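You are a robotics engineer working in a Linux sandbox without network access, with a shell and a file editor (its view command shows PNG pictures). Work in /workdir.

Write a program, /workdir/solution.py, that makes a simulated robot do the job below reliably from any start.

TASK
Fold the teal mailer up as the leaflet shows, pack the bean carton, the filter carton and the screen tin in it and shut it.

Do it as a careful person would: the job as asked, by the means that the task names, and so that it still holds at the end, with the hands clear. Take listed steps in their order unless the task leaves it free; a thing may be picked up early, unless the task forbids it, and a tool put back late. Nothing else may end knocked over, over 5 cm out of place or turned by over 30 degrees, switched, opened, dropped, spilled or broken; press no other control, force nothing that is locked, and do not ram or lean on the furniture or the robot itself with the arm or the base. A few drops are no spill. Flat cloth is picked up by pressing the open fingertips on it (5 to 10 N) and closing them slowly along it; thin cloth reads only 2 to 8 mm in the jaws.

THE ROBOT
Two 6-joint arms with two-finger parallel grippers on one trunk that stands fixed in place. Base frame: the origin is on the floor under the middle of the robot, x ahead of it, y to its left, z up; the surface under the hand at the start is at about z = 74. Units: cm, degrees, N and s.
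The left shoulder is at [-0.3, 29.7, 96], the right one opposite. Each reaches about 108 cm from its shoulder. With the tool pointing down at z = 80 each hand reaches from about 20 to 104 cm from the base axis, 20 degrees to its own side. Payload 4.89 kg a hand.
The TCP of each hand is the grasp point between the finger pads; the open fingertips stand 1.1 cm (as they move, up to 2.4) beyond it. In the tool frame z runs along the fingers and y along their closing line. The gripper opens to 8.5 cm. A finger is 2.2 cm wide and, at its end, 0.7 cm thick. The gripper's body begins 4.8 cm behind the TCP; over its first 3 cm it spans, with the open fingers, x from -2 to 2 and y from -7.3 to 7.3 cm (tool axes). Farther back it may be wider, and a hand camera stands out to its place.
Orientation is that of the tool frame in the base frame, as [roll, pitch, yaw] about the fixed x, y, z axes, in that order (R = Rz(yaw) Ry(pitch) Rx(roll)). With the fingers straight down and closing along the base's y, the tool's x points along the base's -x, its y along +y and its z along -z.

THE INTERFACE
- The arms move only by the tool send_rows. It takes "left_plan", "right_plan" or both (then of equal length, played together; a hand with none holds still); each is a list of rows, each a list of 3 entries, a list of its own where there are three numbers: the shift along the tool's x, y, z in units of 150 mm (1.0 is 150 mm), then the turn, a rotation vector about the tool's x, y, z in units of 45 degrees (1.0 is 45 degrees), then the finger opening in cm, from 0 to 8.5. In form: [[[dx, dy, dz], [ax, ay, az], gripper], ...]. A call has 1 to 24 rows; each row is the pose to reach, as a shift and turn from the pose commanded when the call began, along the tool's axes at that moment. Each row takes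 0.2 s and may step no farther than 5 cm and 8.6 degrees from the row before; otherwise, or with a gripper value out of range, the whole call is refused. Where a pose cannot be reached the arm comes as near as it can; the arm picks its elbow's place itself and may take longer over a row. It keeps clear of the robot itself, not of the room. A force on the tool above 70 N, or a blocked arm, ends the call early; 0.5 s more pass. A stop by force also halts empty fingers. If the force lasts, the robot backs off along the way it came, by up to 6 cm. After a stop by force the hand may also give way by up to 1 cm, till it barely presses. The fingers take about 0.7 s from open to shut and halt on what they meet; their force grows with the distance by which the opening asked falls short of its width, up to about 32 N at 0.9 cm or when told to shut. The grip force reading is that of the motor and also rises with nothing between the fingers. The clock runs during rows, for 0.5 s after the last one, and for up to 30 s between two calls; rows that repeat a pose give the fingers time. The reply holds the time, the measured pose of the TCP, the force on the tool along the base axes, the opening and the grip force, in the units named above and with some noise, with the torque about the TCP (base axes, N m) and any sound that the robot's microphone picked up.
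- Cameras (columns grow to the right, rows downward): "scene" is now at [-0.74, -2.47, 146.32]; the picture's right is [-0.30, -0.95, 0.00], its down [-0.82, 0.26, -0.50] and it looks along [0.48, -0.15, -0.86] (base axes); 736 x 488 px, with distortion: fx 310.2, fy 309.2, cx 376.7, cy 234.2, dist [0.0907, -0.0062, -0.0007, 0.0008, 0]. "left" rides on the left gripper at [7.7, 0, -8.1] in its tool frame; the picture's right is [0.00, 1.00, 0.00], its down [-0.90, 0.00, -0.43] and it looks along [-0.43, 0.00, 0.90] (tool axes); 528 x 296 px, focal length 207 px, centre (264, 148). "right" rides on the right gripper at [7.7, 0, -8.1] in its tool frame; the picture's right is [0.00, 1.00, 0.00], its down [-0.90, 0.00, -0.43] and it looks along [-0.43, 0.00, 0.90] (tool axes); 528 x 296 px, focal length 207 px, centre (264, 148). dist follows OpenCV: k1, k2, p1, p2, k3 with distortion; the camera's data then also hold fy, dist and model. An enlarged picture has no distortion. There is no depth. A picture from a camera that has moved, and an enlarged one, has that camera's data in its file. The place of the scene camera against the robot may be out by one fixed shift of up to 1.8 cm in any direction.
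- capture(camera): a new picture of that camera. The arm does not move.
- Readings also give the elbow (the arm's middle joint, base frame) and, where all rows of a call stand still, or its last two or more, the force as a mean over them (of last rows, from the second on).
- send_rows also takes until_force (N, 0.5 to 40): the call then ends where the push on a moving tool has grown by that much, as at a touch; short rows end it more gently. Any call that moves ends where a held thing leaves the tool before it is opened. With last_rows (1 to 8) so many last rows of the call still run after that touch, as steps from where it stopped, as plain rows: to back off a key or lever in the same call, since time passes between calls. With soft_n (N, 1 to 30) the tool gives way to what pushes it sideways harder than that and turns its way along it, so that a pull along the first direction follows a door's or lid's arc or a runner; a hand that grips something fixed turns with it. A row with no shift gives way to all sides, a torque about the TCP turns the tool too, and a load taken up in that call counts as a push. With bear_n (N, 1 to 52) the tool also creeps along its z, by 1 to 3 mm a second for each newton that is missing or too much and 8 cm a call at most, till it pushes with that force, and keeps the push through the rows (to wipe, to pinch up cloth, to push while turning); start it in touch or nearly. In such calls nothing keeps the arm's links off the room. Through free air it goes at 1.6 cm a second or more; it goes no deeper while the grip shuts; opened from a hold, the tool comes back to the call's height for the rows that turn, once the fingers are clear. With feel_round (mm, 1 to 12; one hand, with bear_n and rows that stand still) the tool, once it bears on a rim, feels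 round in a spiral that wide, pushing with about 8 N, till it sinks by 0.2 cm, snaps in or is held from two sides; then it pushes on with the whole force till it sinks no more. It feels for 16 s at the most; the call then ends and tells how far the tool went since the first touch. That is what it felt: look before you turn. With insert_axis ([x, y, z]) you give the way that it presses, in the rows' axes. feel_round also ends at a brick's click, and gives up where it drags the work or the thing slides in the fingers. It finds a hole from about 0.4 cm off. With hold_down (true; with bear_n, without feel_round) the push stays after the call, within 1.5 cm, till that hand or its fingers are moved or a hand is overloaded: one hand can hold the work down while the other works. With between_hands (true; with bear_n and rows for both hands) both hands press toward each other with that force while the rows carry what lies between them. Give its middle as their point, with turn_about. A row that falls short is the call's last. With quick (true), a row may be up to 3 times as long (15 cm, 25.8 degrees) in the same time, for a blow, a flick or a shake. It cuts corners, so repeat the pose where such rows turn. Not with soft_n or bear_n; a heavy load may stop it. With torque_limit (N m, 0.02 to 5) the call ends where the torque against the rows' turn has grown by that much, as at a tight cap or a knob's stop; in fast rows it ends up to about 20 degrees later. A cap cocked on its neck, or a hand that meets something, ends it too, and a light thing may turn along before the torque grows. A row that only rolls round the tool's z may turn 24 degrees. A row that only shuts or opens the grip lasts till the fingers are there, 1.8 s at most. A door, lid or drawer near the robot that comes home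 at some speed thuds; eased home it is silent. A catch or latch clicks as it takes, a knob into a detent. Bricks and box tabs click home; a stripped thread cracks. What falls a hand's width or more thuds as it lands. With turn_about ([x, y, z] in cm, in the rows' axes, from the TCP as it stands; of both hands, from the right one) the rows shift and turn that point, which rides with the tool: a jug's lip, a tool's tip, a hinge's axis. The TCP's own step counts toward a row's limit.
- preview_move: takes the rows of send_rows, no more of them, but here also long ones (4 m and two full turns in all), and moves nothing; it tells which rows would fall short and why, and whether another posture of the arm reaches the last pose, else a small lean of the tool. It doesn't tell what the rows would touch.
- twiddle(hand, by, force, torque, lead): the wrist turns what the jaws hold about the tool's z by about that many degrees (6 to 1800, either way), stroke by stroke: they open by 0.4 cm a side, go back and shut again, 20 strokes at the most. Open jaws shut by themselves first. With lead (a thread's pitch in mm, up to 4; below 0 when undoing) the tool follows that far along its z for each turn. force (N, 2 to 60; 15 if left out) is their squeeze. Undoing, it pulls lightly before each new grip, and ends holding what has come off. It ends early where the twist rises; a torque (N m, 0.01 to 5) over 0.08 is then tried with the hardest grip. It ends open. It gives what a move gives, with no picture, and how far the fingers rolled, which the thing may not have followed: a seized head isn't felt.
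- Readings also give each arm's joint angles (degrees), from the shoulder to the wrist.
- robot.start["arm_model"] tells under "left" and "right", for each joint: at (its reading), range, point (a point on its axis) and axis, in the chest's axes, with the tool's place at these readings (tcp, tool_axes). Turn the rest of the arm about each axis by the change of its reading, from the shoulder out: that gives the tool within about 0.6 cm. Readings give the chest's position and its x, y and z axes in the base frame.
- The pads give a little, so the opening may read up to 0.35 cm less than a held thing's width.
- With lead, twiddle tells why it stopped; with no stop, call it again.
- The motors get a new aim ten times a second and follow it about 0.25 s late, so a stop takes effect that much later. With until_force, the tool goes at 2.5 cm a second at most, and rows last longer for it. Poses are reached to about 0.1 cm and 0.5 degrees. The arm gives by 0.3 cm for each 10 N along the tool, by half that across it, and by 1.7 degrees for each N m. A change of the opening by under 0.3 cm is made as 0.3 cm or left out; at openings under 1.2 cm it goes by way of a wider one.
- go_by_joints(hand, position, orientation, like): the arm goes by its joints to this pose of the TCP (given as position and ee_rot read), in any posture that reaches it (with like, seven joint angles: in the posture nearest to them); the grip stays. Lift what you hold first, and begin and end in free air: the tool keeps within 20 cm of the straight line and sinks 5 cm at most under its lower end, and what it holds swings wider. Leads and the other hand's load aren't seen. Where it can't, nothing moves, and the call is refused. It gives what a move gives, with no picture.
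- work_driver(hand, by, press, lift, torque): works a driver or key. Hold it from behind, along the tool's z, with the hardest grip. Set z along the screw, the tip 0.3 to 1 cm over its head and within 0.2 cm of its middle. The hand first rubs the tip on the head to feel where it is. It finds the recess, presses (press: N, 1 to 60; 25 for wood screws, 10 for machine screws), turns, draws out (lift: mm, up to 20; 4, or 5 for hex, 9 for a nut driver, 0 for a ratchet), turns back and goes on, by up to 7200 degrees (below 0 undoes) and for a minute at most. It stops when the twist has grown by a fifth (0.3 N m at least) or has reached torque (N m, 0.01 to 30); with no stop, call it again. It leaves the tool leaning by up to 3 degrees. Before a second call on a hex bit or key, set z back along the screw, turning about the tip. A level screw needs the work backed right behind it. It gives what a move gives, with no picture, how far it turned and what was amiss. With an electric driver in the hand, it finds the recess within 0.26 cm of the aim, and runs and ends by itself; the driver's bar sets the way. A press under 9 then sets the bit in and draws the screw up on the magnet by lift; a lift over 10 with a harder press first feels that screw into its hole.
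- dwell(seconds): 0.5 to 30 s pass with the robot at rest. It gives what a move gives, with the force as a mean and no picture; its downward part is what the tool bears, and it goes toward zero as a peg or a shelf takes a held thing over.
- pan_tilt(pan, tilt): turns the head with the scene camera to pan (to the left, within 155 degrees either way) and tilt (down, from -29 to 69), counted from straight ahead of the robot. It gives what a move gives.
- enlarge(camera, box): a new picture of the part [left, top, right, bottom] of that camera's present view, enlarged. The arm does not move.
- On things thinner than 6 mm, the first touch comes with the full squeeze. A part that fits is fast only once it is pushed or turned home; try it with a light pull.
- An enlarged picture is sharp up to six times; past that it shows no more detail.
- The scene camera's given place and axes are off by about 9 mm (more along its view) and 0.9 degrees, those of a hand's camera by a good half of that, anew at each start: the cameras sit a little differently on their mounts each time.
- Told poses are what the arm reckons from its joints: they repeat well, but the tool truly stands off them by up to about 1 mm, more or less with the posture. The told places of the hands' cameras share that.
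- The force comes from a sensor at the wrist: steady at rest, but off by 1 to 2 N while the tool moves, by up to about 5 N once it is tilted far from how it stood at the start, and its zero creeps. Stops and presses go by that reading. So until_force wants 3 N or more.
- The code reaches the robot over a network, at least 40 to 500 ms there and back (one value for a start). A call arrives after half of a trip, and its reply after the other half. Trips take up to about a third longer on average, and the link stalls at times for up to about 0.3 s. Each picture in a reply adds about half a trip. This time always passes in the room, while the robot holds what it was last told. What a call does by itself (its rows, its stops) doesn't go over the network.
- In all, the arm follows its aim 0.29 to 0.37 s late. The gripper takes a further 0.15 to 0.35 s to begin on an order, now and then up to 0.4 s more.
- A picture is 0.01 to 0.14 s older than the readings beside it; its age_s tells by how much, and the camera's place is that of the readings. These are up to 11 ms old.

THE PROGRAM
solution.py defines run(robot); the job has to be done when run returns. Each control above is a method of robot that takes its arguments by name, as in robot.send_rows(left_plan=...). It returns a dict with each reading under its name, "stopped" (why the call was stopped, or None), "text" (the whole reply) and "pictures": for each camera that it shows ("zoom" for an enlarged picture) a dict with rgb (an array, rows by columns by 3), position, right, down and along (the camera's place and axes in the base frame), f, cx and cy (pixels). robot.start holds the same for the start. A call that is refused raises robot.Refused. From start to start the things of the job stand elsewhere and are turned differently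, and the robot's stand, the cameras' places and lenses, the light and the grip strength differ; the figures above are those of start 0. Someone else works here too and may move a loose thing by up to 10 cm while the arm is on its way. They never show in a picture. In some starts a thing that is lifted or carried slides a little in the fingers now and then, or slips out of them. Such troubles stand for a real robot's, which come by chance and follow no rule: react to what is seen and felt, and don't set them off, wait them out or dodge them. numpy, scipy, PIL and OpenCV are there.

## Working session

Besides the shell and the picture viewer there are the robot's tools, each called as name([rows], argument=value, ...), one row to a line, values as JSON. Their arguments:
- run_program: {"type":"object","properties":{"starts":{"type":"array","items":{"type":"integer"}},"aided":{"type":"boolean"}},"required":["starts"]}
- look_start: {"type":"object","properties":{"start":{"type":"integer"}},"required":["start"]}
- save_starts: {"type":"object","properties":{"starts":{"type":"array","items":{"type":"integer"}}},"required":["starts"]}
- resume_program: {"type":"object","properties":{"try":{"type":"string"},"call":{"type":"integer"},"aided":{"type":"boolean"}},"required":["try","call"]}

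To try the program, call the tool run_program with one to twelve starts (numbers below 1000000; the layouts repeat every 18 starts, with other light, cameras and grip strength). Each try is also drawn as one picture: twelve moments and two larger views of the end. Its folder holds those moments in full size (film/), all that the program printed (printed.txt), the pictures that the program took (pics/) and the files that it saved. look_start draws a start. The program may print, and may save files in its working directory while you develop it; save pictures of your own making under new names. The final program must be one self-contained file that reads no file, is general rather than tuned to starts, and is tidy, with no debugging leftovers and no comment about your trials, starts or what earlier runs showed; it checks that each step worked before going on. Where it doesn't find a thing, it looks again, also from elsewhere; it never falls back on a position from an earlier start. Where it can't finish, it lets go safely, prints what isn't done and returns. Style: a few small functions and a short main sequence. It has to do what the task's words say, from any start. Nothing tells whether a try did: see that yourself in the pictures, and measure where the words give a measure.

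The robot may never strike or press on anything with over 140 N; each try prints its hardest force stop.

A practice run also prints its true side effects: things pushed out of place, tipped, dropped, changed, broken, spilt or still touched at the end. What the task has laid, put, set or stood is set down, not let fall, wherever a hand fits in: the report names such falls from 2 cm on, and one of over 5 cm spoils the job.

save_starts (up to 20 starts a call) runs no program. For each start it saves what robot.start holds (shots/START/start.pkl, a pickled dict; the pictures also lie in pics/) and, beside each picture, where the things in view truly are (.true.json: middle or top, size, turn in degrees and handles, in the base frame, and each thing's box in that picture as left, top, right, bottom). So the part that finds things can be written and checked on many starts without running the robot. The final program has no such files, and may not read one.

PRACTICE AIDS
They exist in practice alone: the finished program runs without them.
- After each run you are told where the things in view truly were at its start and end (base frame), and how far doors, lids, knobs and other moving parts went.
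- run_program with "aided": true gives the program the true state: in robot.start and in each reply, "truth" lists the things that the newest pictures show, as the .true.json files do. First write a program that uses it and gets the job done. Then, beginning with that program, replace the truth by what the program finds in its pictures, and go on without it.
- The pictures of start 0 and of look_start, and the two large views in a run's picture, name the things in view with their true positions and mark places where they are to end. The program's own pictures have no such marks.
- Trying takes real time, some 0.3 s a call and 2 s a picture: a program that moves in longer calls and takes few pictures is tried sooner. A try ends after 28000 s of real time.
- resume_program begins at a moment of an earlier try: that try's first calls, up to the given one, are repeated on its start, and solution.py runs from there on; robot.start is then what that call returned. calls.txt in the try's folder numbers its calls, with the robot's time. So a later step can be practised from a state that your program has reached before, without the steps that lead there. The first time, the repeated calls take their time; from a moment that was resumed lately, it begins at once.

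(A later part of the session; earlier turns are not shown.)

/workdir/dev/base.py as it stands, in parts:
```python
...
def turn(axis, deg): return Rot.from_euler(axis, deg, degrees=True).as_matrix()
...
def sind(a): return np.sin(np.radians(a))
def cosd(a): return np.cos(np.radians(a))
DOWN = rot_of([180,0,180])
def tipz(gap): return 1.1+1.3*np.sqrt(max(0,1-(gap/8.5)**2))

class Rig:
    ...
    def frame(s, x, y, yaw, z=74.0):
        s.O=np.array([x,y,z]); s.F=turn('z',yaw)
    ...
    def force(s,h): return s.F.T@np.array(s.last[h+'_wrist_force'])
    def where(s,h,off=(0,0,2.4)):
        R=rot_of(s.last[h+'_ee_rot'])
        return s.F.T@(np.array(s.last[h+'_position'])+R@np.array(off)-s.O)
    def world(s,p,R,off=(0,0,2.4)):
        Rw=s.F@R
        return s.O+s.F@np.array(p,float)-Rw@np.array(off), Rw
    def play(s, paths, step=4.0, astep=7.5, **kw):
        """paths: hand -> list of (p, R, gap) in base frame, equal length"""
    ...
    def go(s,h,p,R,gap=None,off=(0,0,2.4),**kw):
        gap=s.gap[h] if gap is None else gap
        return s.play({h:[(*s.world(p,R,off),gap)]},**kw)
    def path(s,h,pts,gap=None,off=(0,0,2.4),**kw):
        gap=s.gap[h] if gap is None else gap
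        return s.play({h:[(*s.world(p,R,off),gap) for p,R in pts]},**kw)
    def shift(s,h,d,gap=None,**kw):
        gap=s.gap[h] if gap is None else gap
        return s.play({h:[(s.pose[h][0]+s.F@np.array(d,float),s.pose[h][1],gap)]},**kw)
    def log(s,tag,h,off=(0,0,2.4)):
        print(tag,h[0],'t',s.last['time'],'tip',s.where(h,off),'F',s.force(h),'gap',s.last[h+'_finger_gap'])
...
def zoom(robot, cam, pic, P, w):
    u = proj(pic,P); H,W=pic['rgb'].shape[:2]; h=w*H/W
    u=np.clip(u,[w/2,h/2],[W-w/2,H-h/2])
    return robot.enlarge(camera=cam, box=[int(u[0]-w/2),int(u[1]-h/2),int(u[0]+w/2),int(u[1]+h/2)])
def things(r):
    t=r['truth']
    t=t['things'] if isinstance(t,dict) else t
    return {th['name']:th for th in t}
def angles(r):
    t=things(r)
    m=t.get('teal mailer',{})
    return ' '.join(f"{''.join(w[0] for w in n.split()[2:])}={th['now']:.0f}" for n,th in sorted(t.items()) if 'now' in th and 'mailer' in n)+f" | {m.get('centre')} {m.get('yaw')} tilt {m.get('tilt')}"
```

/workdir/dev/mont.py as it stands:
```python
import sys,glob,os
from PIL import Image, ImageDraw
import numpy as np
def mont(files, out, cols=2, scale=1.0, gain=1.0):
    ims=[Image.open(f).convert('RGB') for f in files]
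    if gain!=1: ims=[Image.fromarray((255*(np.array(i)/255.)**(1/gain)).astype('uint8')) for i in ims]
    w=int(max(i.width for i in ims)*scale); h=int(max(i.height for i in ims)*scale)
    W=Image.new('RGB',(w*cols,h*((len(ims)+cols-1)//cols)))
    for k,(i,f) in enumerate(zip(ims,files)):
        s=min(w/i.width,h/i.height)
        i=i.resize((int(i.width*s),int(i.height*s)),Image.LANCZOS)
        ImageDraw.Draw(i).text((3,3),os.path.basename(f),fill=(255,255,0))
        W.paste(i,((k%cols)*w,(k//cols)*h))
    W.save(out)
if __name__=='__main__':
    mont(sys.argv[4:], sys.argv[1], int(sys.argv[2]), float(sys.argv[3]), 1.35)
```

run_program(starts=[12], aided=true)

```text
start 12: the program ran to its end; ended at 48 s after 32 calls; force stops 0; side effects: gift box is still touched; picture: runs/007_start12/film.png
truly, at the start (base frame, cm): teal mailer middle [52.1, 4.2, 74.1], turned -87.0 degrees; bean carton middle [39.0, -19.2, 74.9], turned -98.0 degrees; teal mailer inside top [52.5, 4.2, 74.3], turned -87.0 degrees; filter carton middle [69.1, -28.7, 74.8], turned -165.0 degrees; screen tin middle [54.0, -29.8, 74.8], turned -68.0 degrees; brew glass middle [65.1, -38.5, 79.0], turned -90.0 degrees; teal mailer back wall middle [61.6, 4.7, 74.1], turned to -0.0 degrees (shut 90.0, open 0.0); coffee flask middle [55.1, -38.6, 77.9], turned -90.0 degrees; water tank middle [65.1, -47.7, 79.6], turned -90.0 degrees; teal mailer left back ear middle [60.8, 16.8, 74.1], turned to 0.0 degrees (shut 90.0, open 0.0); teal mailer lid middle [71.0, 5.3, 74.1], turned to -0.0 degrees (shut 90.0, open 0.0); teal mailer left lid wing middle [70.3, 16.7, 74.1], turned to 0.0 degrees (shut 90.0, open 0.0); glass rack middle [65.1, -43.1, 75.7], turned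 -90.0 degrees; teal mailer left outer wall middle [51.3, 17.6, 74.1], turned to -0.0 degrees (shut 90.0, open 0.0); teal mailer right back ear middle [62.2, -7.4, 74.1], turned to 0.0 degrees (shut 90.0, open 0.0); teal mailer right lid wing middle [71.7, -6.1, 74.1], turned to 0.0 degrees (shut 90.0, open 0.0)
truly, at the end (base frame, cm): teal mailer middle [52.4, 4.0, 74.1], turned -85.0 degrees; bean carton middle [39.0, -19.2, 74.9], turned -98.0 degrees; teal mailer inside top [52.8, 4.0, 74.3], turned -85.0 degrees; filter carton middle [69.1, -28.7, 74.8], turned -165.0 degrees; screen tin middle [54.0, -29.8, 74.8], turned -68.0 degrees; teal mailer front wall middle [42.9, 3.2, 74.2], turned to 0.3 degrees (shut 90.0, open 0.0); teal mailer left outer wall middle [51.3, 17.4, 74.2], turned to 0.0 degrees (shut 90.0, open 0.0); teal mailer right front ear middle [44.0, -8.9, 74.2], turned to 0.0 degrees (shut 90.0, open 0.0); teal mailer left back ear middle [60.8, 16.8, 74.2], turned to 0.0 degrees (shut 90.0, open 0.0); teal mailer left wall top middle [51.0, 21.4, 74.2], turned to -0.0 degrees (shut 90.0, open 0.0); teal mailer back wall middle [62.0, 4.7, 74.1], turned to 0.0 degrees (shut 90.0, open 0.0); teal mailer left front ear middle [42.1, 15.3, 74.2], turned to 0.0 degrees (shut 90.0, open 0.0); teal mailer right outer wall middle [53.5, -9.5, 74.2], turned to -0.0 degrees (shut 90.0, open 0.0); teal mailer left inner wall middle [50.7, 25.3, 74.2], turned to -0.0 degrees (shut 90.0, open 0.0); teal mailer right wall top middle [53.8, -13.5, 74.2], turned to -0.0 degrees (shut 90.0, open 0.0); teal mailer left lid wing middle [70.4, 16.9, 74.2], turned to 0.0 degrees (shut 90.0, open 0.0)
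truly, parts that move: teal mailer back wall turns from 90 (shut) to 0 (open) degrees: -0 at the start, -0 to -0 on the way, 0 at the end; teal mailer left back ear turns from 90 (shut) to 0 (open) degrees: 0 at the start, 0 to 0 on the way, 0 at the end; teal mailer lid turns from 90 (shut) to 0 (open) degrees: -0 at the start, -0 to -0 on the way, 0 at the end; teal mailer left lid wing turns from 90 (shut) to 0 (open) degrees: 0 at the start, 0 to 0 on the way, 0 at the end; teal mailer left outer wall turns from 90 (shut) to 0 (open) degrees: -0 at the start, -0 to -0 on the way, 0 at the end; teal mailer right back ear turns from 90 (shut) to 0 (open) degrees: 0 at the start, 0 to 0 on the way, -0 at the end; teal mailer right lid wing turns from 90 (shut) to 0 (open) degrees: 0 at the start, 0 to 0 on the way, 0 at the end; teal mailer left wall top turns from 90 (shut) to 0 (open) degrees: 0 at the start, 0 to 0 on the way, -0 at the end
w=0 lbe=0 lfe=0 liw=-0 llw=0 low=0 lwt=-0 l=-0 rfe=0 row=-0 | [52.3, 4.0, 74.1] -86.0 tilt 0
   stopped: stopped in row 1 (right hand): the force on the tool changed by as much as was asked; the commanded pose now lies on the row's line, as far along as the tool got
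side touch r t 26.4 tip [-13.83  -4.97   0.  ] F [0.52 0.27 1.4 ] gap 0.0
   stopped: stopped in row 1 (right hand): the force on the tool changed by as much as was asked; the commanded pose now lies on the row's line, as far along as the tool got
side edge r t 28.1 tip [-12.92  -4.97   0.03] F [ 0.4  -0.02 -0.3 ] gap 0.0
side rest r t 29.4 tip [-12.94  -4.98   0.03] F [ 0.4   0.08 -0.1 ] gap 0.0
arc 2 r t 30.6 tip [-12.87  -5.02   0.21] F [ 0.32  0.38 -0.4 ] gap 0.0
bw=0 fw=0 lbe=0 lfe=0 liw=-0 llw=0 low=0 lwt=-0 l=0 rfe=0 row=0 | [52.4, 4.0, 74.1] -85.0 tilt 0
arc 5 r t 31.8 tip [-12.8  -5.    0.6] F [ 0.29 -0.12 -0.3 ] gap 0.0
bw=0 fw=0 lbe=0 lfe=0 liw=-0 llw=0 low=0 lwt=-0 l=0 rfe=0 row=0 | [52.4, 4.0, 74.1] -85.0 tilt 0
arc 10 r t 32.9 tip [-12.73  -5.03   1.14] F [ 0.43  0.58 -0.2 ] gap 0.0
bw=0 fw=0 lbe=0 lfe=0 liw=-0 llw=0 low=0 lwt=-0 l=0 rfe=0 row=0 | [52.4, 4.0, 74.1] -85.0 tilt 0
bw=0 fw=0 lbe=0 lfe=0 liw=-0 llw=0 low=0 lwt=-0 l=0 rfe=0 row=0 | [52.4, 4.0, 74.1] -85.0 tilt 0
bw=0 fw=0 lbe=0 lfe=0 liw=-0 llw=0 low=0 lwt=-0 l=0 rfe=0 row=0 | [52.4, 4.0, 74.1] -85.0 tilt 0
   stopped: stopped in row 1 (right hand): the force on the tool changed by as much as was asked; the commanded pose now lies on the row's line, as far along as the tool got
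inner touch r t 39.7 tip [-13.76  -5.03   0.  ] F [ 0.88 -0.35  1.8 ] gap 8.52
inner edge r t 41.2 tip [-12.72  -5.     0.01] F [-4.98  0.46  0.9 ] gap 8.52
inner rest r t 42.3 tip [-12.71  -5.     0.  ] F [-4.7   0.15  1.  ] gap 8.52
arc 2 r t 43.5 tip [-12.72  -5.01   0.14] F [-2.87 -1.25 -0.1 ] gap 8.52
bw=0 fw=1 lbe=0 lfe=0 liw=-0 llw=0 low=0 lwt=-0 rfe=0 row=-0 rwt=-0 | [52.4, 4.0, 74.1] -85.0 tilt 0
arc 5 r t 44.7 tip [-12.71  -4.97   0.48] F [-2.13 -0.49 -0.8 ] gap 8.52
bw=0 fw=4 lbe=0 lfe=0 liw=-0 llw=0 low=0 lwt=-0 rfe=0 row=-0 rwt=-0 | [52.4, 4.0, 74.1] -85.0 tilt 0
arc 10 r t 45.9 tip [-12.57  -5.01   1.24] F [ 0.12  0.39 -0.4 ] gap 8.52
bw=0 fw=0 lbe=0 lfe=0 liw=-0 llw=0 low=0 lwt=-0 rfe=0 row=-0 rwt=-0 | [52.4, 4.0, 74.1] -85.0 tilt 0
bw=0 fw=0 lbe=0 lfe=0 liw=-0 llw=0 low=0 lwt=-0 rfe=0 row=-0 rwt=-0 | [52.4, 4.0, 74.1] -85.0 tilt 0
bw=0 fw=0 lbe=0 lfe=0 liw=-0 llw=0 low=0 lwt=-0 rfe=0 row=-0 rwt=-0 | [52.4, 4.0, 74.1] -85.0 tilt 0
```

```bash
cd /workdir/runs/007*/; cut -c1-150 printed.txt | head -24
```

```text
   stopped: stopped in row 1 (left hand): the force on the tool changed by as much as was asked; the commanded pose now lies on the row's line, as far
touch l t 5.1 tip [1.99 6.96 0.7 ] F [ 0.79 -0.14  1.6 ] gap 0.0
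hold l t 6.3 tip [1.99 6.92 0.68] F [-0.38  4.23 10.3 ] gap 0.0
   stopped: stopped in row 1 (right hand): the force on the tool changed by as much as was asked; the commanded pose now lies on the row's line, as fa
outer touch r t 13.1 tip [-13.82  -5.04  -0.03] F [0.91 0.25 1.  ] gap 0.0
   stopped: stopped in row 1 (right hand): the force on the tool changed by as much as was asked; the commanded pose now lies on the row's line, as fa
outer edge r t 14.8 tip [-12.83  -5.09  -0.01] F [-0.18  0.31  0.2 ] gap 0.0
outer rest r t 15.9 tip [-12.84  -5.09  -0.  ] F [-0.08  0.4   0.  ] gap 0.0
bw=0 fw=0 lbe=0 lfe=0 liw=-0 llw=0 low=0 lwt=-0 l=-0 rfe=0 row=0 | [52.3, 4.0, 74.1] -86.0 tilt 0
arc 2 r t 17.6 tip [-12.79  -4.99   0.17] F [-1.61 -0.22 -1.2 ] gap 0.0
bw=0 fw=1 lbe=0 lfe=0 liw=-0 llw=0 low=0 lwt=-0 l=-0 rfe=0 row=0 | [52.3, 4.0, 74.1] -86.0 tilt 0
arc 5 r t 18.7 tip [-12.74  -4.96   0.55] F [-0.12 -0.29 -0.7 ] gap 0.0
bw=0 fw=0 lbe=0 lfe=0 liw=-0 llw=0 low=0 lwt=-0 l=-0 rfe=0 row=0 | [52.3, 4.0, 74.1] -86.0 tilt 0
arc 10 r t 19.9 tip [-12.71  -4.96   1.23] F [ 0.09 -0.11 -0.5 ] gap 0.0
bw=0 fw=0 lbe=0 lfe=0 liw=-0 llw=0 low=0 lwt=-0 l=-0 rfe=0 row=0 | [52.3, 4.0, 74.1] -86.0 tilt 0
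bw=0 fw=0 lbe=0 lfe=0 liw=-0 llw=0 low=0 lwt=-0 l=-0 rfe=0 row=0 | [52.3, 4.0, 74.1] -86.0 tilt 0
bw=0 fw=0 lbe=0 lfe=0 liw=-0 llw=0 low=0 lwt=-0 l=-0 rfe=0 row=-0 | [52.3, 4.0, 74.1] -86.0 tilt 0
   stopped: stopped in row 1 (right hand): the force on the tool changed by as much as was asked; the commanded pose now lies on the row's line, as fa
side touch r t 26.4 tip [-13.83  -4.97   0.  ] F [0.52 0.27 1.4 ] gap 0.0
   stopped: stopped in row 1 (right hand): the force on the tool changed by as much as was asked; the commanded pose now lies on the row's line, as fa
side edge r t 28.1 tip [-12.92  -4.97   0.03] F [ 0.4  -0.02 -0.3 ] gap 0.0
side rest r t 29.4 tip [-12.94  -4.98   0.03] F [ 0.4   0.08 -0.1 ] gap 0.0
arc 2 r t 30.6 tip [-12.87  -5.02   0.21] F [ 0.32  0.38 -0.4 ] gap 0.0
bw=0 fw=0 lbe=0 lfe=0 liw=-0 llw=0 low=0 lwt=-0 l=0 rfe=0 row=0 | [52.4, 4.0, 74.1] -85.0 tilt 0
```

```bash
cd /workdir; cat dev/base.py > solution.py; cat >> solution.py <<'EOF'

def run(robot):
    g = Rig(robot)
    m=things(robot.start)['teal mailer']
    g.frame(m['centre'][0],m['centre'][1],m['yaw']+90)
    pic=robot.start['pictures']['scene']
    look=lambda: print(angles(zoom(robot,'scene',pic,g.O+[0,0,4],220)))
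    fw=lambda: things(g.last)['teal mailer front wall']['now']
    RL=turn('y',25)@turn('z',180)@DOWN
    RL=turn('y',30)@DOWN
    o=(0,0,1.1)
    R90=turn('z',90)@DOWN   # tool y = -x
    R=turn('y',-6)@R90; off=(0,4.25,1.1); gap=8.5; Y=-4
    g.play({'left':[(*g.world([5,4,2],RL,o),8.5)],'right':[(*g.world([-16,Y-6,15],R,off),8.5)]})
    g.go('left',[5,4,-1],RL,off=o,until_force=4); g.log('touch','left',o)
    r=g.shift('left',[0,0,0],bear_n=20,hold_down=True); g.log('hold','left',o)
    g.go('right',[-13.8,Y,0.8],R,gap,off)
    g.go('right',[-13.8,Y,-1],R,gap,off,until_force=3); g.log(' touch','right',off)
    z=g.where('right',off)[2]
    g.go('right',[-12.3,Y,z],R,gap,off,until_force=6); g.log(' edge','right',off)
    x=g.where('right',off)[0]
    look()
    def at(a,r=7.2,dz=0): return [x+7.2-r*cosd(a),Y,z+r*sind(a)+dz]
    for a in (5,12,20,30,45):
        g.go('right',at(a,7.05),turn('y',-6-a/2)@R90,gap,off); g.log('arc %d'%a,'right',off); print(angles(g.last))
    R=turn('y',-28)@R90
    def push(a,R,r=5.5):
        return [-5.9-r*cosd(a)-0.15*sind(a),Y,0.15+r*sind(a)-0.15*cosd(a)],R
    g.go('right',*push(48,R),gap,off); g.log('under','right',off); print(angles(g.last))
    off=(0,-0.0,2.4)
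    for top in (48,90,135):
        if top>48:
            g.path('right',[push(a,R) for a in list(range(20,top,12))+[top]],gap,(0,gap/2,tipz(gap)))
        r=robot.dwell(seconds=0.6); g.last=r
        print('top',top,fw(),g.force('right'))
        for a in ({48:(35,20),90:(75,60,45,20),135:(120,105,90,60,40)}[top]):
            g.go('right',*push(a,R),gap,(0,gap/2,tipz(gap))); print('   back',a,fw(),g.force('right'))
        if top==48: gap=5.5
        if top==90: gap=3.5
    g.last=robot.dwell(seconds=3); print(fw())
    look()
EOF
```

```text
(no output)
```

run_program(starts=[12], aided=true)

```text
start 12: the program ran to its end; ended at 47 s after 31 calls; force stops 0; side effects: gift box is still touched; picture: runs/008_start12/film.png
truly, at the start (base frame, cm): teal mailer middle [52.1, 4.2, 74.1], turned -87.0 degrees; bean carton middle [39.0, -19.2, 74.9], turned -98.0 degrees; teal mailer inside top [52.5, 4.2, 74.3], turned -87.0 degrees; filter carton middle [69.1, -28.7, 74.8], turned -165.0 degrees; screen tin middle [54.0, -29.8, 74.8], turned -68.0 degrees; brew glass middle [65.1, -38.5, 79.0], turned -90.0 degrees; teal mailer back wall middle [61.6, 4.7, 74.1], turned to -0.0 degrees (shut 90.0, open 0.0); coffee flask middle [55.1, -38.6, 77.9], turned -90.0 degrees; water tank middle [65.1, -47.7, 79.6], turned -90.0 degrees; teal mailer left back ear middle [60.8, 16.8, 74.1], turned to 0.0 degrees (shut 90.0, open 0.0); teal mailer lid middle [71.0, 5.3, 74.1], turned to -0.0 degrees (shut 90.0, open 0.0); teal mailer left lid wing middle [70.3, 16.7, 74.1], turned to 0.0 degrees (shut 90.0, open 0.0); glass rack middle [65.1, -43.1, 75.7], turned -90.0 degrees; teal mailer left outer wall middle [51.3, 17.6, 74.1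], turned to -0.0 degrees (shut 90.0, open 0.0); teal mailer right back ear middle [62.2, -7.4, 74.1], turned to 0.0 degrees (shut 90.0, open 0.0); teal mailer right lid wing middle [71.7, -6.1, 74.1], turned to 0.0 degrees (shut 90.0, open 0.0)
truly, at the end (base frame, cm): teal mailer middle [52.6, 4.1, 74.2], turned -84.0 degrees; bean carton middle [39.0, -19.2, 74.9], turned -98.0 degrees; teal mailer inside top [53.0, 4.2, 74.3], turned -84.0 degrees; filter carton middle [69.1, -28.7, 74.8], turned -165.0 degrees; screen tin middle [54.0, -29.8, 74.8], turned -68.0 degrees; teal mailer back wall middle [62.1, 5.1, 74.1], turned to 0.0 degrees (shut 90.0, open 0.0); teal mailer front wall middle [43.2, 3.2, 75.0], turned to 12.8 degrees (shut 90.0, open 0.0); teal mailer left back ear middle [60.8, 17.2, 74.2], turned to 0.4 degrees (shut 90.0, open 0.0); teal mailer right front ear middle [44.6, -8.9, 74.9], turned to -0.0 degrees (shut 90.0, open 0.0); teal mailer left outer wall middle [51.3, 17.6, 74.2], turned to 0.2 degrees (shut 90.0, open 0.0); teal mailer lid middle [71.5, 6.0, 74.2], turned to -0.0 degrees (shut 90.0, open 0.0); teal mailer left wall top middle [50.9, 21.5, 74.2], turned to -0.1 degrees (shut 90.0, open 0.0); teal mailer left lid wing middle [70.3, 17.4, 74.2], turned to 0.1 degrees (shut 90.0, open 0.0); teal mailer right outer wall middle [54.0, -9.3, 74.2], turned to 0.1 degrees (shut 90.0, open 0.0); teal mailer left front ear middle [42.1, 15.3, 74.9], turned to -0.0 degrees (shut 90.0, open 0.0); teal mailer right back ear middle [63.2, -7.0, 74.2], turned to 0.0 degrees (shut 90.0, open 0.0)
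truly, parts that move: teal mailer back wall turns from 90 (shut) to 0 (open) degrees: -0 at the start, -0 to 7.4 on the way, 0 at the end; teal mailer left back ear turns from 90 (shut) to 0 (open) degrees: 0 at the start, 0 to 0.4 on the way, 0.4 at the end; teal mailer lid turns from 90 (shut) to 0 (open) degrees: -0 at the start, -0 to -0 on the way, -0 at the end; teal mailer left lid wing turns from 90 (shut) to 0 (open) degrees: 0 at the start, 0 to 0.1 on the way, 0.1 at the end; teal mailer left outer wall turns from 90 (shut) to 0 (open) degrees: -0 at the start, -0 to 1.2 on the way, 0.2 at the end; teal mailer right back ear turns from 90 (shut) to 0 (open) degrees: 0 at the start, 0 to 0 on the way, 0 at the end; teal mailer right lid wing turns from 90 (shut) to 0 (open) degrees: 0 at the start, 0 to 0 on the way, 0 at the end; teal mailer left wall top turns from 90 (shut) to 0 (open) degrees: 0 at the start, -0.1 to 0 on the way, -0.1 at the end
stopped in row 1 (left hand): the force on the tool changed by as much as was asked; the commanded pose now lies on the row's line, as far along as the tool got
touch l t 5.4 tip [4.99 3.97 0.81] F [ 1.67 -0.69  1.9 ] gap 8.52
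hold l t 6.5 tip [4.87 3.95 0.7 ] F [ 3.3  -0.17 11.2 ] gap 8.56
   stopped: stopped in row 1 (right hand): the force on the tool changed by as much as was asked; the commanded pose now lies on the row's line, as far along as the tool got
 touch r t 9.9 tip [-13.81  -4.1    0.02] F [ 0.16 -0.71  1.8 ] gap 8.52
   stopped: stopped in row 1 (right hand): the force on the tool changed by as much as was asked; the commanded pose now lies on the row's line, as far along as the tool got
 edge r t 11.5 tip [-13.12  -4.09   0.03] F [-0.3   0.02  0.5 ] gap 8.52
bw=0 fw=-0 lbe=0 lfe=0 llw=0 low=0 lwt=-0 l=-0 rfe=-0 row=0 rwt=-0 | [52.1, 4.2, 74.2] -87.0 tilt 0
arc 5 r t 13.2 tip [-13.06  -4.03   0.58] F [-2.24 -0.78 -0.7 ] gap 8.52
bw=1 fw=1 lbe=0 lfe=0 llw=0 low=0 lwt=-0 l=-0 rfe=-0 row=0 rwt=-0 | [52.1, 4.2, 74.3] -87.0 tilt 1
arc 12 r t 14.3 tip [-13.01  -4.03   1.48] F [-4.69 -1.66 -0.4 ] gap 8.52
bw=3 fw=2 lbe=0 lfe=0 llw=0 low=0 lwt=-0 l=-0 rbe=0 rfe=-0 row=0 | [52.1, 4.2, 74.5] -87.0 tilt 3
arc 20 r t 15.5 tip [-12.86  -4.02   2.4 ] F [-7.62 -2.    0.4 ] gap 8.56
bw=6 fw=4 lbe=0 lfe=0 llw=0 low=1 lwt=-0 l=-0 rbe=0 rfe=-0 row=1 | [52.1, 4.2, 74.7] -87.0 tilt 5
arc 30 r t 16.9 tip [-12.57  -4.07   3.61] F [-13.37  -2.9    2.1 ] gap 8.56
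bw=7 fw=9 lbe=0 lfe=0 llw=0 low=1 lwt=-0 l=-0 rbe=0 rfe=-0 row=1 | [52.2, 4.1, 74.9] -86.0 tilt 7
arc 45 r t 18.2 tip [-11.23  -4.08   5.1 ] F [-8.2  -3.58  3.1 ] gap 8.56
bw=2 fw=37 lbe=0 lfe=0 llw=0 low=1 lwt=-0 l=0 rbe=0 rfe=-0 row=1 | [52.2, 4.1, 74.3] -86.0 tilt 2
under r t 19.4 tip [-10.61  -4.12   4.74] F [-22.22  -5.54  16.2 ] gap 8.56
bw=0 fw=39 lbe=0 lfe=0 llw=0 low=0 lwt=-0 l=-0 rbe=0 rfe=-0 row=0 | [52.6, 4.2, 74.1] -85.0 tilt 0
top 48 39.0 [-21.85  -6.06  15.7 ]
   back 35 28.0 [-19.98  -6.76  11.2 ]
   back 20 12.2 [0.23 0.59 2.7 ]
top 90 12.8 [-0.35  0.92  1.3 ]
   back 75 12.8 [0.94 0.75 1.5 ]
   back 60 12.8 [0.46 1.18 1.9 ]
   back 45 12.8 [1.14 0.64 1.3 ]
   back 20 12.5 [1.14 0.64 2.  ]
top 135 12.8 [-0.07  0.6   1.3 ]
   back 120 12.8 [0.94 0.75 1.  ]
   back 105 12.8 [0.65 0.97 1.1 ]
   back 90 12.8 [0.72 0.36 1.1 ]
   back 60 12.8 [0.34 0.78 1.1 ]
   back 40 12.8 [0.04 0.7  1.1 ]
12.8
bw=0 fw=13 lbe=0 lfe=-0 llw=0 low=0 lwt=-0 l=-0 rbe=0 rfe=-0 row=0 | [52.6, 4.1, 74.2] -84.0 tilt 0
```

```bash
cd /workdir/runs/008*/; cut -c1-150 printed.txt | head -12; cd pics; python3 /workdir/dev/mont.py /tmp/a.png 2 1 *zoom.png
```

```text
   stopped: stopped in row 1 (left hand): the force on the tool changed by as much as was asked; the commanded pose now lies on the row's line, as far
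touch l t 5.4 tip [4.99 3.97 0.81] F [ 1.67 -0.69  1.9 ] gap 8.52
hold l t 6.5 tip [4.87 3.95 0.7 ] F [ 3.3  -0.17 11.2 ] gap 8.56
   stopped: stopped in row 1 (right hand): the force on the tool changed by as much as was asked; the commanded pose now lies on the row's line, as fa
 touch r t 9.9 tip [-13.81  -4.1    0.02] F [ 0.16 -0.71  1.8 ] gap 8.52
   stopped: stopped in row 1 (right hand): the force on the tool changed by as much as was asked; the commanded pose now lies on the row's line, as fa
 edge r t 11.5 tip [-13.12  -4.09   0.03] F [-0.3   0.02  0.5 ] gap 8.52
bw=0 fw=-0 lbe=0 lfe=0 llw=0 low=0 lwt=-0 l=-0 rfe=-0 row=0 rwt=-0 | [52.1, 4.2, 74.2] -87.0 tilt 0
arc 5 r t 13.2 tip [-13.06  -4.03   0.58] F [-2.24 -0.78 -0.7 ] gap 8.52
bw=1 fw=1 lbe=0 lfe=0 llw=0 low=0 lwt=-0 l=-0 rfe=-0 row=0 rwt=-0 | [52.1, 4.2, 74.3] -87.0 tilt 1
arc 12 r t 14.3 tip [-13.01  -4.03   1.48] F [-4.69 -1.66 -0.4 ] gap 8.52
bw=3 fw=2 lbe=0 lfe=0 llw=0 low=0 lwt=-0 l=-0 rbe=0 rfe=-0 row=0 | [52.1, 4.2, 74.5] -87.0 tilt 3
```

```bash
cd /workdir; sed -n 12,18p runs/008*/calls.txt; cat dev/base.py > solution.py; cat >> solution.py <<'EOF'

def run(robot):
    g = Rig(robot)
    m=things(robot.start)['teal mailer']
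    g.frame(m['centre'][0],m['centre'][1],m['yaw']+90)
    pic=robot.capture(camera='scene')['pictures']['scene']
    look=lambda: print(angles(zoom(robot,'scene',pic,g.O+[0,0,4],220)))
    fw=lambda: things(g.last)['teal mailer front wall']['now']
    R90=turn('z',90)@DOWN   # tool y = -x
    Y=-3
    def push(a,phi,s=1.6):
        b=min(90,a+phi); r=7.2-s*sind(b); d=0.15+s*cosd(b)
        return [-5.9-r*cosd(a)-d*sind(a),Y,0.15+r*sind(a)-d*cosd(a)],turn('y',-phi)@R90
    gap=4; off=(0,gap/2,tipz(gap))
    g.go('right',[-15,Y,4],turn('y',-35)@R90,gap,off)
    g.go('right',[-14.5,Y,0.6],turn('y',-35)@R90,gap,off)
    g.go('right',*push(15,35),gap,off); g.log('under','right',off); print(fw())
    prev=15
    for top,backs in ((60,(45,25)),(90,(75,60,40)),(120,(105,90,60)),(150,(130,110,80))):
        g.path('right',[push(a,35) for a in list(range(prev,top,10))+[top]],gap,off)
        print('top',top,fw(),g.force('right'))
        g.last=robot.dwell(seconds=0.6)
        print('top',top,fw(),g.force('right'))
        for a in backs:
            g.go('right',*push(a,35),gap,off); print('   back',a,fw(),g.force('right'))
        prev=a
        if top==90: gap=1.3; off=(0,gap/2,tipz(gap))
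    g.last=robot.dwell(seconds=3); print(fw())
    look()
EOF
```

```text
12 18.2 s send_rows
13 19.4 s send_rows
14 20.8 s dwell
15 22.0 s send_rows
16 23.2 s send_rows
17 25.6 s send_rows
18 27.0 s dwell
```

resume_program(try="008_start12", call=15, aided=true)

```text
start 12: the program ran to its end; ended at 61 s after 25 calls; force stops 1, the hardest at 88 N; side effects: gift box is still touched; gift box front is still touched; picture: runs/009_start12/film.png
truly, at the start (base frame, cm): teal mailer middle [52.1, 4.2, 74.1], turned -87.0 degrees; bean carton middle [39.0, -19.2, 74.9], turned -98.0 degrees; teal mailer inside top [52.5, 4.2, 74.3], turned -87.0 degrees; filter carton middle [69.1, -28.7, 74.8], turned -165.0 degrees; screen tin middle [54.0, -29.8, 74.8], turned -68.0 degrees; brew glass middle [65.1, -38.5, 79.0], turned -90.0 degrees; teal mailer back wall middle [61.6, 4.7, 74.1], turned to -0.0 degrees (shut 90.0, open 0.0); coffee flask middle [55.1, -38.6, 77.9], turned -90.0 degrees; water tank middle [65.1, -47.7, 79.6], turned -90.0 degrees; teal mailer left back ear middle [60.8, 16.8, 74.1], turned to 0.0 degrees (shut 90.0, open 0.0); teal mailer lid middle [71.0, 5.3, 74.1], turned to -0.0 degrees (shut 90.0, open 0.0); teal mailer left lid wing middle [70.3, 16.7, 74.1], turned to 0.0 degrees (shut 90.0, open 0.0); glass rack middle [65.1, -43.1, 75.7], turned -90.0 degrees; teal mailer left outer wall middle [51.3, 17.6, 74.1], turned to -0.0 degrees (shut 90.0, open 0.0); teal mailer right back ear middle [62.2, -7.4, 74.1], turned to 0.0 degrees (shut 90.0, open 0.0); teal mailer right lid wing middle [71.7, -6.1, 74.1], turned to 0.0 degrees (shut 90.0, open 0.0)
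truly, at the end (base frame, cm): teal mailer middle [54.4, 4.3, 76.1], turned -80.0 degrees; bean carton middle [39.0, -19.2, 74.9], turned -98.0 degrees; teal mailer inside top [54.8, 4.4, 76.1], turned -80.0 degrees; filter carton middle [69.1, -28.7, 74.8], turned -165.0 degrees; screen tin middle [54.0, -29.8, 74.8], turned -68.0 degrees; teal mailer front wall middle [46.2, 2.8, 80.4], turned to 23.1 degrees (shut 90.0, open 0.0); teal mailer back wall middle [63.5, 6.0, 74.2], turned to 18.6 degrees (shut 90.0, open 0.0); teal mailer left back ear middle [61.1, 17.9, 74.2], turned to 0.4 degrees (shut 90.0, open 0.0); teal mailer right front ear middle [48.5, -9.1, 80.4], turned to -0.0 degrees (shut 90.0, open 0.0); teal mailer left outer wall middle [51.9, 17.6, 76.1], turned to 0.3 degrees (shut 90.0, open 0.0); teal mailer left front ear middle [44.1, 14.8, 80.4], turned to -0.0 degrees (shut 90.0, open 0.0); teal mailer left wall top middle [51.2, 21.5, 76.1], turned to -0.1 degrees (shut 90.0, open 0.0); teal mailer lid middle [72.7, 7.7, 74.2], turned to 0.3 degrees (shut 90.0, open 0.0); teal mailer right outer wall middle [56.8, -8.9, 76.1], turned to 0.4 degrees (shut 90.0, open 0.0); teal mailer left lid wing middle [70.6, 18.9, 74.2], turned to 0.1 degrees (shut 90.0, open 0.0); teal mailer right back ear middle [65.5, -6.0, 74.2], turned to 0.1 degrees (shut 90.0, open 0.0)
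truly, parts that move: teal mailer back wall turns from 90 (shut) to 0 (open) degrees: -0 at the start, -0 to 27.2 on the way, 18.6 at the end; teal mailer left back ear turns from 90 (shut) to 0 (open) degrees: 0 at the start, 0 to 0.4 on the way, 0.4 at the end; teal mailer lid turns from 90 (shut) to 0 (open) degrees: -0 at the start, -0 to 0.3 on the way, 0.3 at the end; teal mailer left lid wing turns from 90 (shut) to 0 (open) degrees: 0 at the start, 0 to 0.1 on the way, 0.1 at the end; teal mailer left outer wall turns from 90 (shut) to 0 (open) degrees: -0 at the start, -0 to 3.9 on the way, 0.3 at the end; teal mailer right back ear turns from 90 (shut) to 0 (open) degrees: 0 at the start, 0 to 0.1 on the way, 0.1 at the end; teal mailer right lid wing turns from 90 (shut) to 0 (open) degrees: 0 at the start, 0 to 0 on the way, 0 at the end; teal mailer left wall top turns from 90 (shut) to 0 (open) degrees: 0 at the start, -0.1 to 0 on the way, -0.1 at the end
under r t 26.9 tip [-11.25  -2.77   0.24] F [-3.72  0.99  4.9 ] gap 4.04
19.0
top 60 36.2 [-2.95  0.61  0.8 ]
top 60 36.2 [-2.75  0.59  0.6 ]
   back 45 27.6 [0.45 0.46 0.5 ]
   back 25 22.9 [0.22 1.18 1.3 ]
top 90 34.3 [-11.66   0.02   4.  ]
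top 90 34.2 [-11.48  -0.2    3.9 ]
   back 75 30.5 [-0.61  0.87  0.5 ]
   back 60 27.4 [0.29 0.87 1.4 ]
   back 40 22.4 [0.52 1.15 1.1 ]
top 120 27.1 [-35.34  -7.15  16.9 ]
top 120 27.1 [-32.59  -6.83  15.4 ]
   back 105 25.0 [-4.92 -0.89  0.7 ]
   back 90 26.4 [-0.19  0.12  0.6 ]
   back 60 22.4 [0.55 1.45 0.7 ]
   stopped: stopped in row 10 (right hand): the force on the tool passed its limit at 88 N (the readings are from after the stop); the commanded pose is now the measured one
top 150 32.9 [-11.15   0.07   5.9 ]
top 150 32.3 [-11.45  -0.81   5.7 ]
   back 130 31.9 [-33.65   0.32  15.1 ]
   back 110 27.7 [0.36 0.57 0.1 ]
   back 80 23.3 [1.48 0.65 0.4 ]
23.1
bw=19 fw=23 lbe=0 lfe=-0 llw=0 low=0 lwt=-0 l=0 rbe=0 rfe=-0 row=0 | [54.4, 4.3, 76.1] -80.0 tilt 19
```

```bash
cd /workdir; cat dev/base.py > solution.py; cat >> solution.py <<'EOF'

def run(robot):
    g = Rig(robot)
    m=things(robot.start)['teal mailer']
    g.frame(m['centre'][0],m['centre'][1],m['yaw']+90)
    pic=robot.start['pictures']['scene']
    def look(P=(0,0,4),w=220):
        g.last=zoom(robot,'scene',pic,g.O+g.F@np.array(P),w); print(angles(g.last))
    def reframe():
        m=things(g.last)['teal mailer']; g.frame(m['centre'][0],m['centre'][1],m['yaw']+90)
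    R90=turn('z',90)@DOWN   # tool y = -x
    o=(0,0,1.1)
    def hold(p,RL,Rr,pr,off):
        g.play({'left':[(*g.world([*p,2],RL,o),8.5)],'right':[(*g.world(pr,Rr,off),8.5)]})
        g.go('left',[*p,-1],RL,off=o,until_force=4)
        g.shift('left',[0,0,0],bear_n=20,hold_down=True); g.log('hold','left',o)
    if m['yaw']==-87:
        fw=lambda: things(g.last)['teal mailer front wall']['now']
        T=turn('x',12); Y=-6
        R=turn('y',-4)@R90; off=(0,4.25,1.1); gap=8.5
        hold((1,4.5),turn('y',30)@DOWN,R,[-16,Y-4,12],off)
        g.go('right',[-13.6,Y,0.6],R,gap,off)
        g.go('right',[-13.6,Y,-1],R,gap,off,until_force=3)
        z=g.where('right',off)[2]
        g.go('right',[-12.3,Y,z],R,gap,off,until_force=5); g.log(' edge','right',off)
        x=g.where('right',off)[0]
        g.path('right',[([x+7.2-7.05*cosd(a),Y,z+7.05*sind(a)],R) for a in (3,8,15,25,35,45)],gap,off); g.log('arc','right',off); look()
        def push(a,phi=25,s=1.6):
            b=min(90,a+phi); r=7.2-s*sind(b); d=0.15+s*cosd(b)
            return [-5.9-r*cosd(a)-d*sind(a),Y,0.15+r*sind(a)-d*cosd(a)],turn('y',-phi)@R90
        g.shift('right',[-3,0,0]); print(angles(g.last)); reframe()
        gap=3; off=(0,gap/2,tipz(gap))
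        g.go('right',[-14.3,Y,0.6],turn('y',-25)@R90,gap,off)
        g.last=robot.dwell(seconds=0.5); print('zero',g.force('right'))
        prev=15
        for top,backs in ((60,(45,25)),(90,(75,50)),(120,(105,75)),(150,(130,100))):
            g.path('right',[push(a) for a in list(range(prev,top,10))+[top]*4],gap,off)
            print('top',top,fw(),g.force('right'),angles(g.last).split('|')[1])
            for a in backs:
                g.path('right',[push(a)]*4,gap,off); print('   back',a,fw(),g.force('right'))
            prev=a
            if top==90: gap=1.3; off=(0,gap/2,tipz(gap))
        g.last=robot.dwell(seconds=4); print(fw())
        look()
    elif m['yaw']==-72:
        R=turn('x',4)@DOWN; off=(0,-4.25,1.1); gap=8.5
        hold((0,1),turn('x',-25)@turn('z',-90)@DOWN,R,[0,-26,8],off)
        g.go('right',[0,-25.5,0.6],R,gap,off)
        g.go('right',[0,-25.5,-1],R,gap,off,until_force=3)
        z=g.where('right',off)[2]
        g.go('right',[0,-24,z],R,gap,off,until_force=5); g.log(' edge','right',off)
        y=g.where('right',off)[1]
        look((0,-17,3))
        for aa in ((2,5,10),(15,20),(25,30),(35,40),(45,50)):
            g.path('right',[([0,y+15.1-(15.0-0.0006*min(a,40)**2)*cosd(a),z+(15.0-0.0006*min(a,40)**2)*sind(a)],R) for a in aa],gap,off); g.log('arc','right',off); print(angles(g.last))
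        look((0,-17,3))
        g.shift('right',[0,-6,0]); print(angles(g.last))
    else:
        R=turn('y',4)@R90; off=(0,-4.25,1.1); gap=8.5
        hold((0,3),turn('x',-25)@turn('z',-90)@DOWN,R,[14,-12,8],off)
        Y=-11.3
        g.go('right',[13.9,Y,0.6],R,gap,off)
        g.go('right',[13.9,Y,-1],R,gap,off,until_force=3); g.log(' touch','right',off)
        look((10,-10,3))
        # tuck flap end instead
        g.shift('right',[0,0,3])
        g.go('right',[31.9,0,3],R,gap,off)
        g.go('right',[31.9,0,0.6],R,gap,off)
        g.go('right',[31.9,0,-1],R,gap,off,until_force=3); g.log(' touch','right',off)
        z=g.where('right',off)[2]
        g.go('right',[30.3,0,z],R,gap,off,until_force=5); g.log(' edge','right',off)
        x=g.where('right',off)[0]
        look((20,0,3))
        for aa in ((1,3,6),(10,15),(20,25),(30,35),(40,45)):
            g.path('right',[([x-25.4+(25.3-0.001*min(a,35)**2)*cosd(a),0,z+(25.3-0.001*min(a,35)**2)*sind(a)],R) for a in aa],gap,off); g.log('arc','right',off); print(angles(g.last))
        look((20,0,3))
        g.shift('right',[3,0,3]); print(angles(g.last))
EOF
```

```text
(no output)
```

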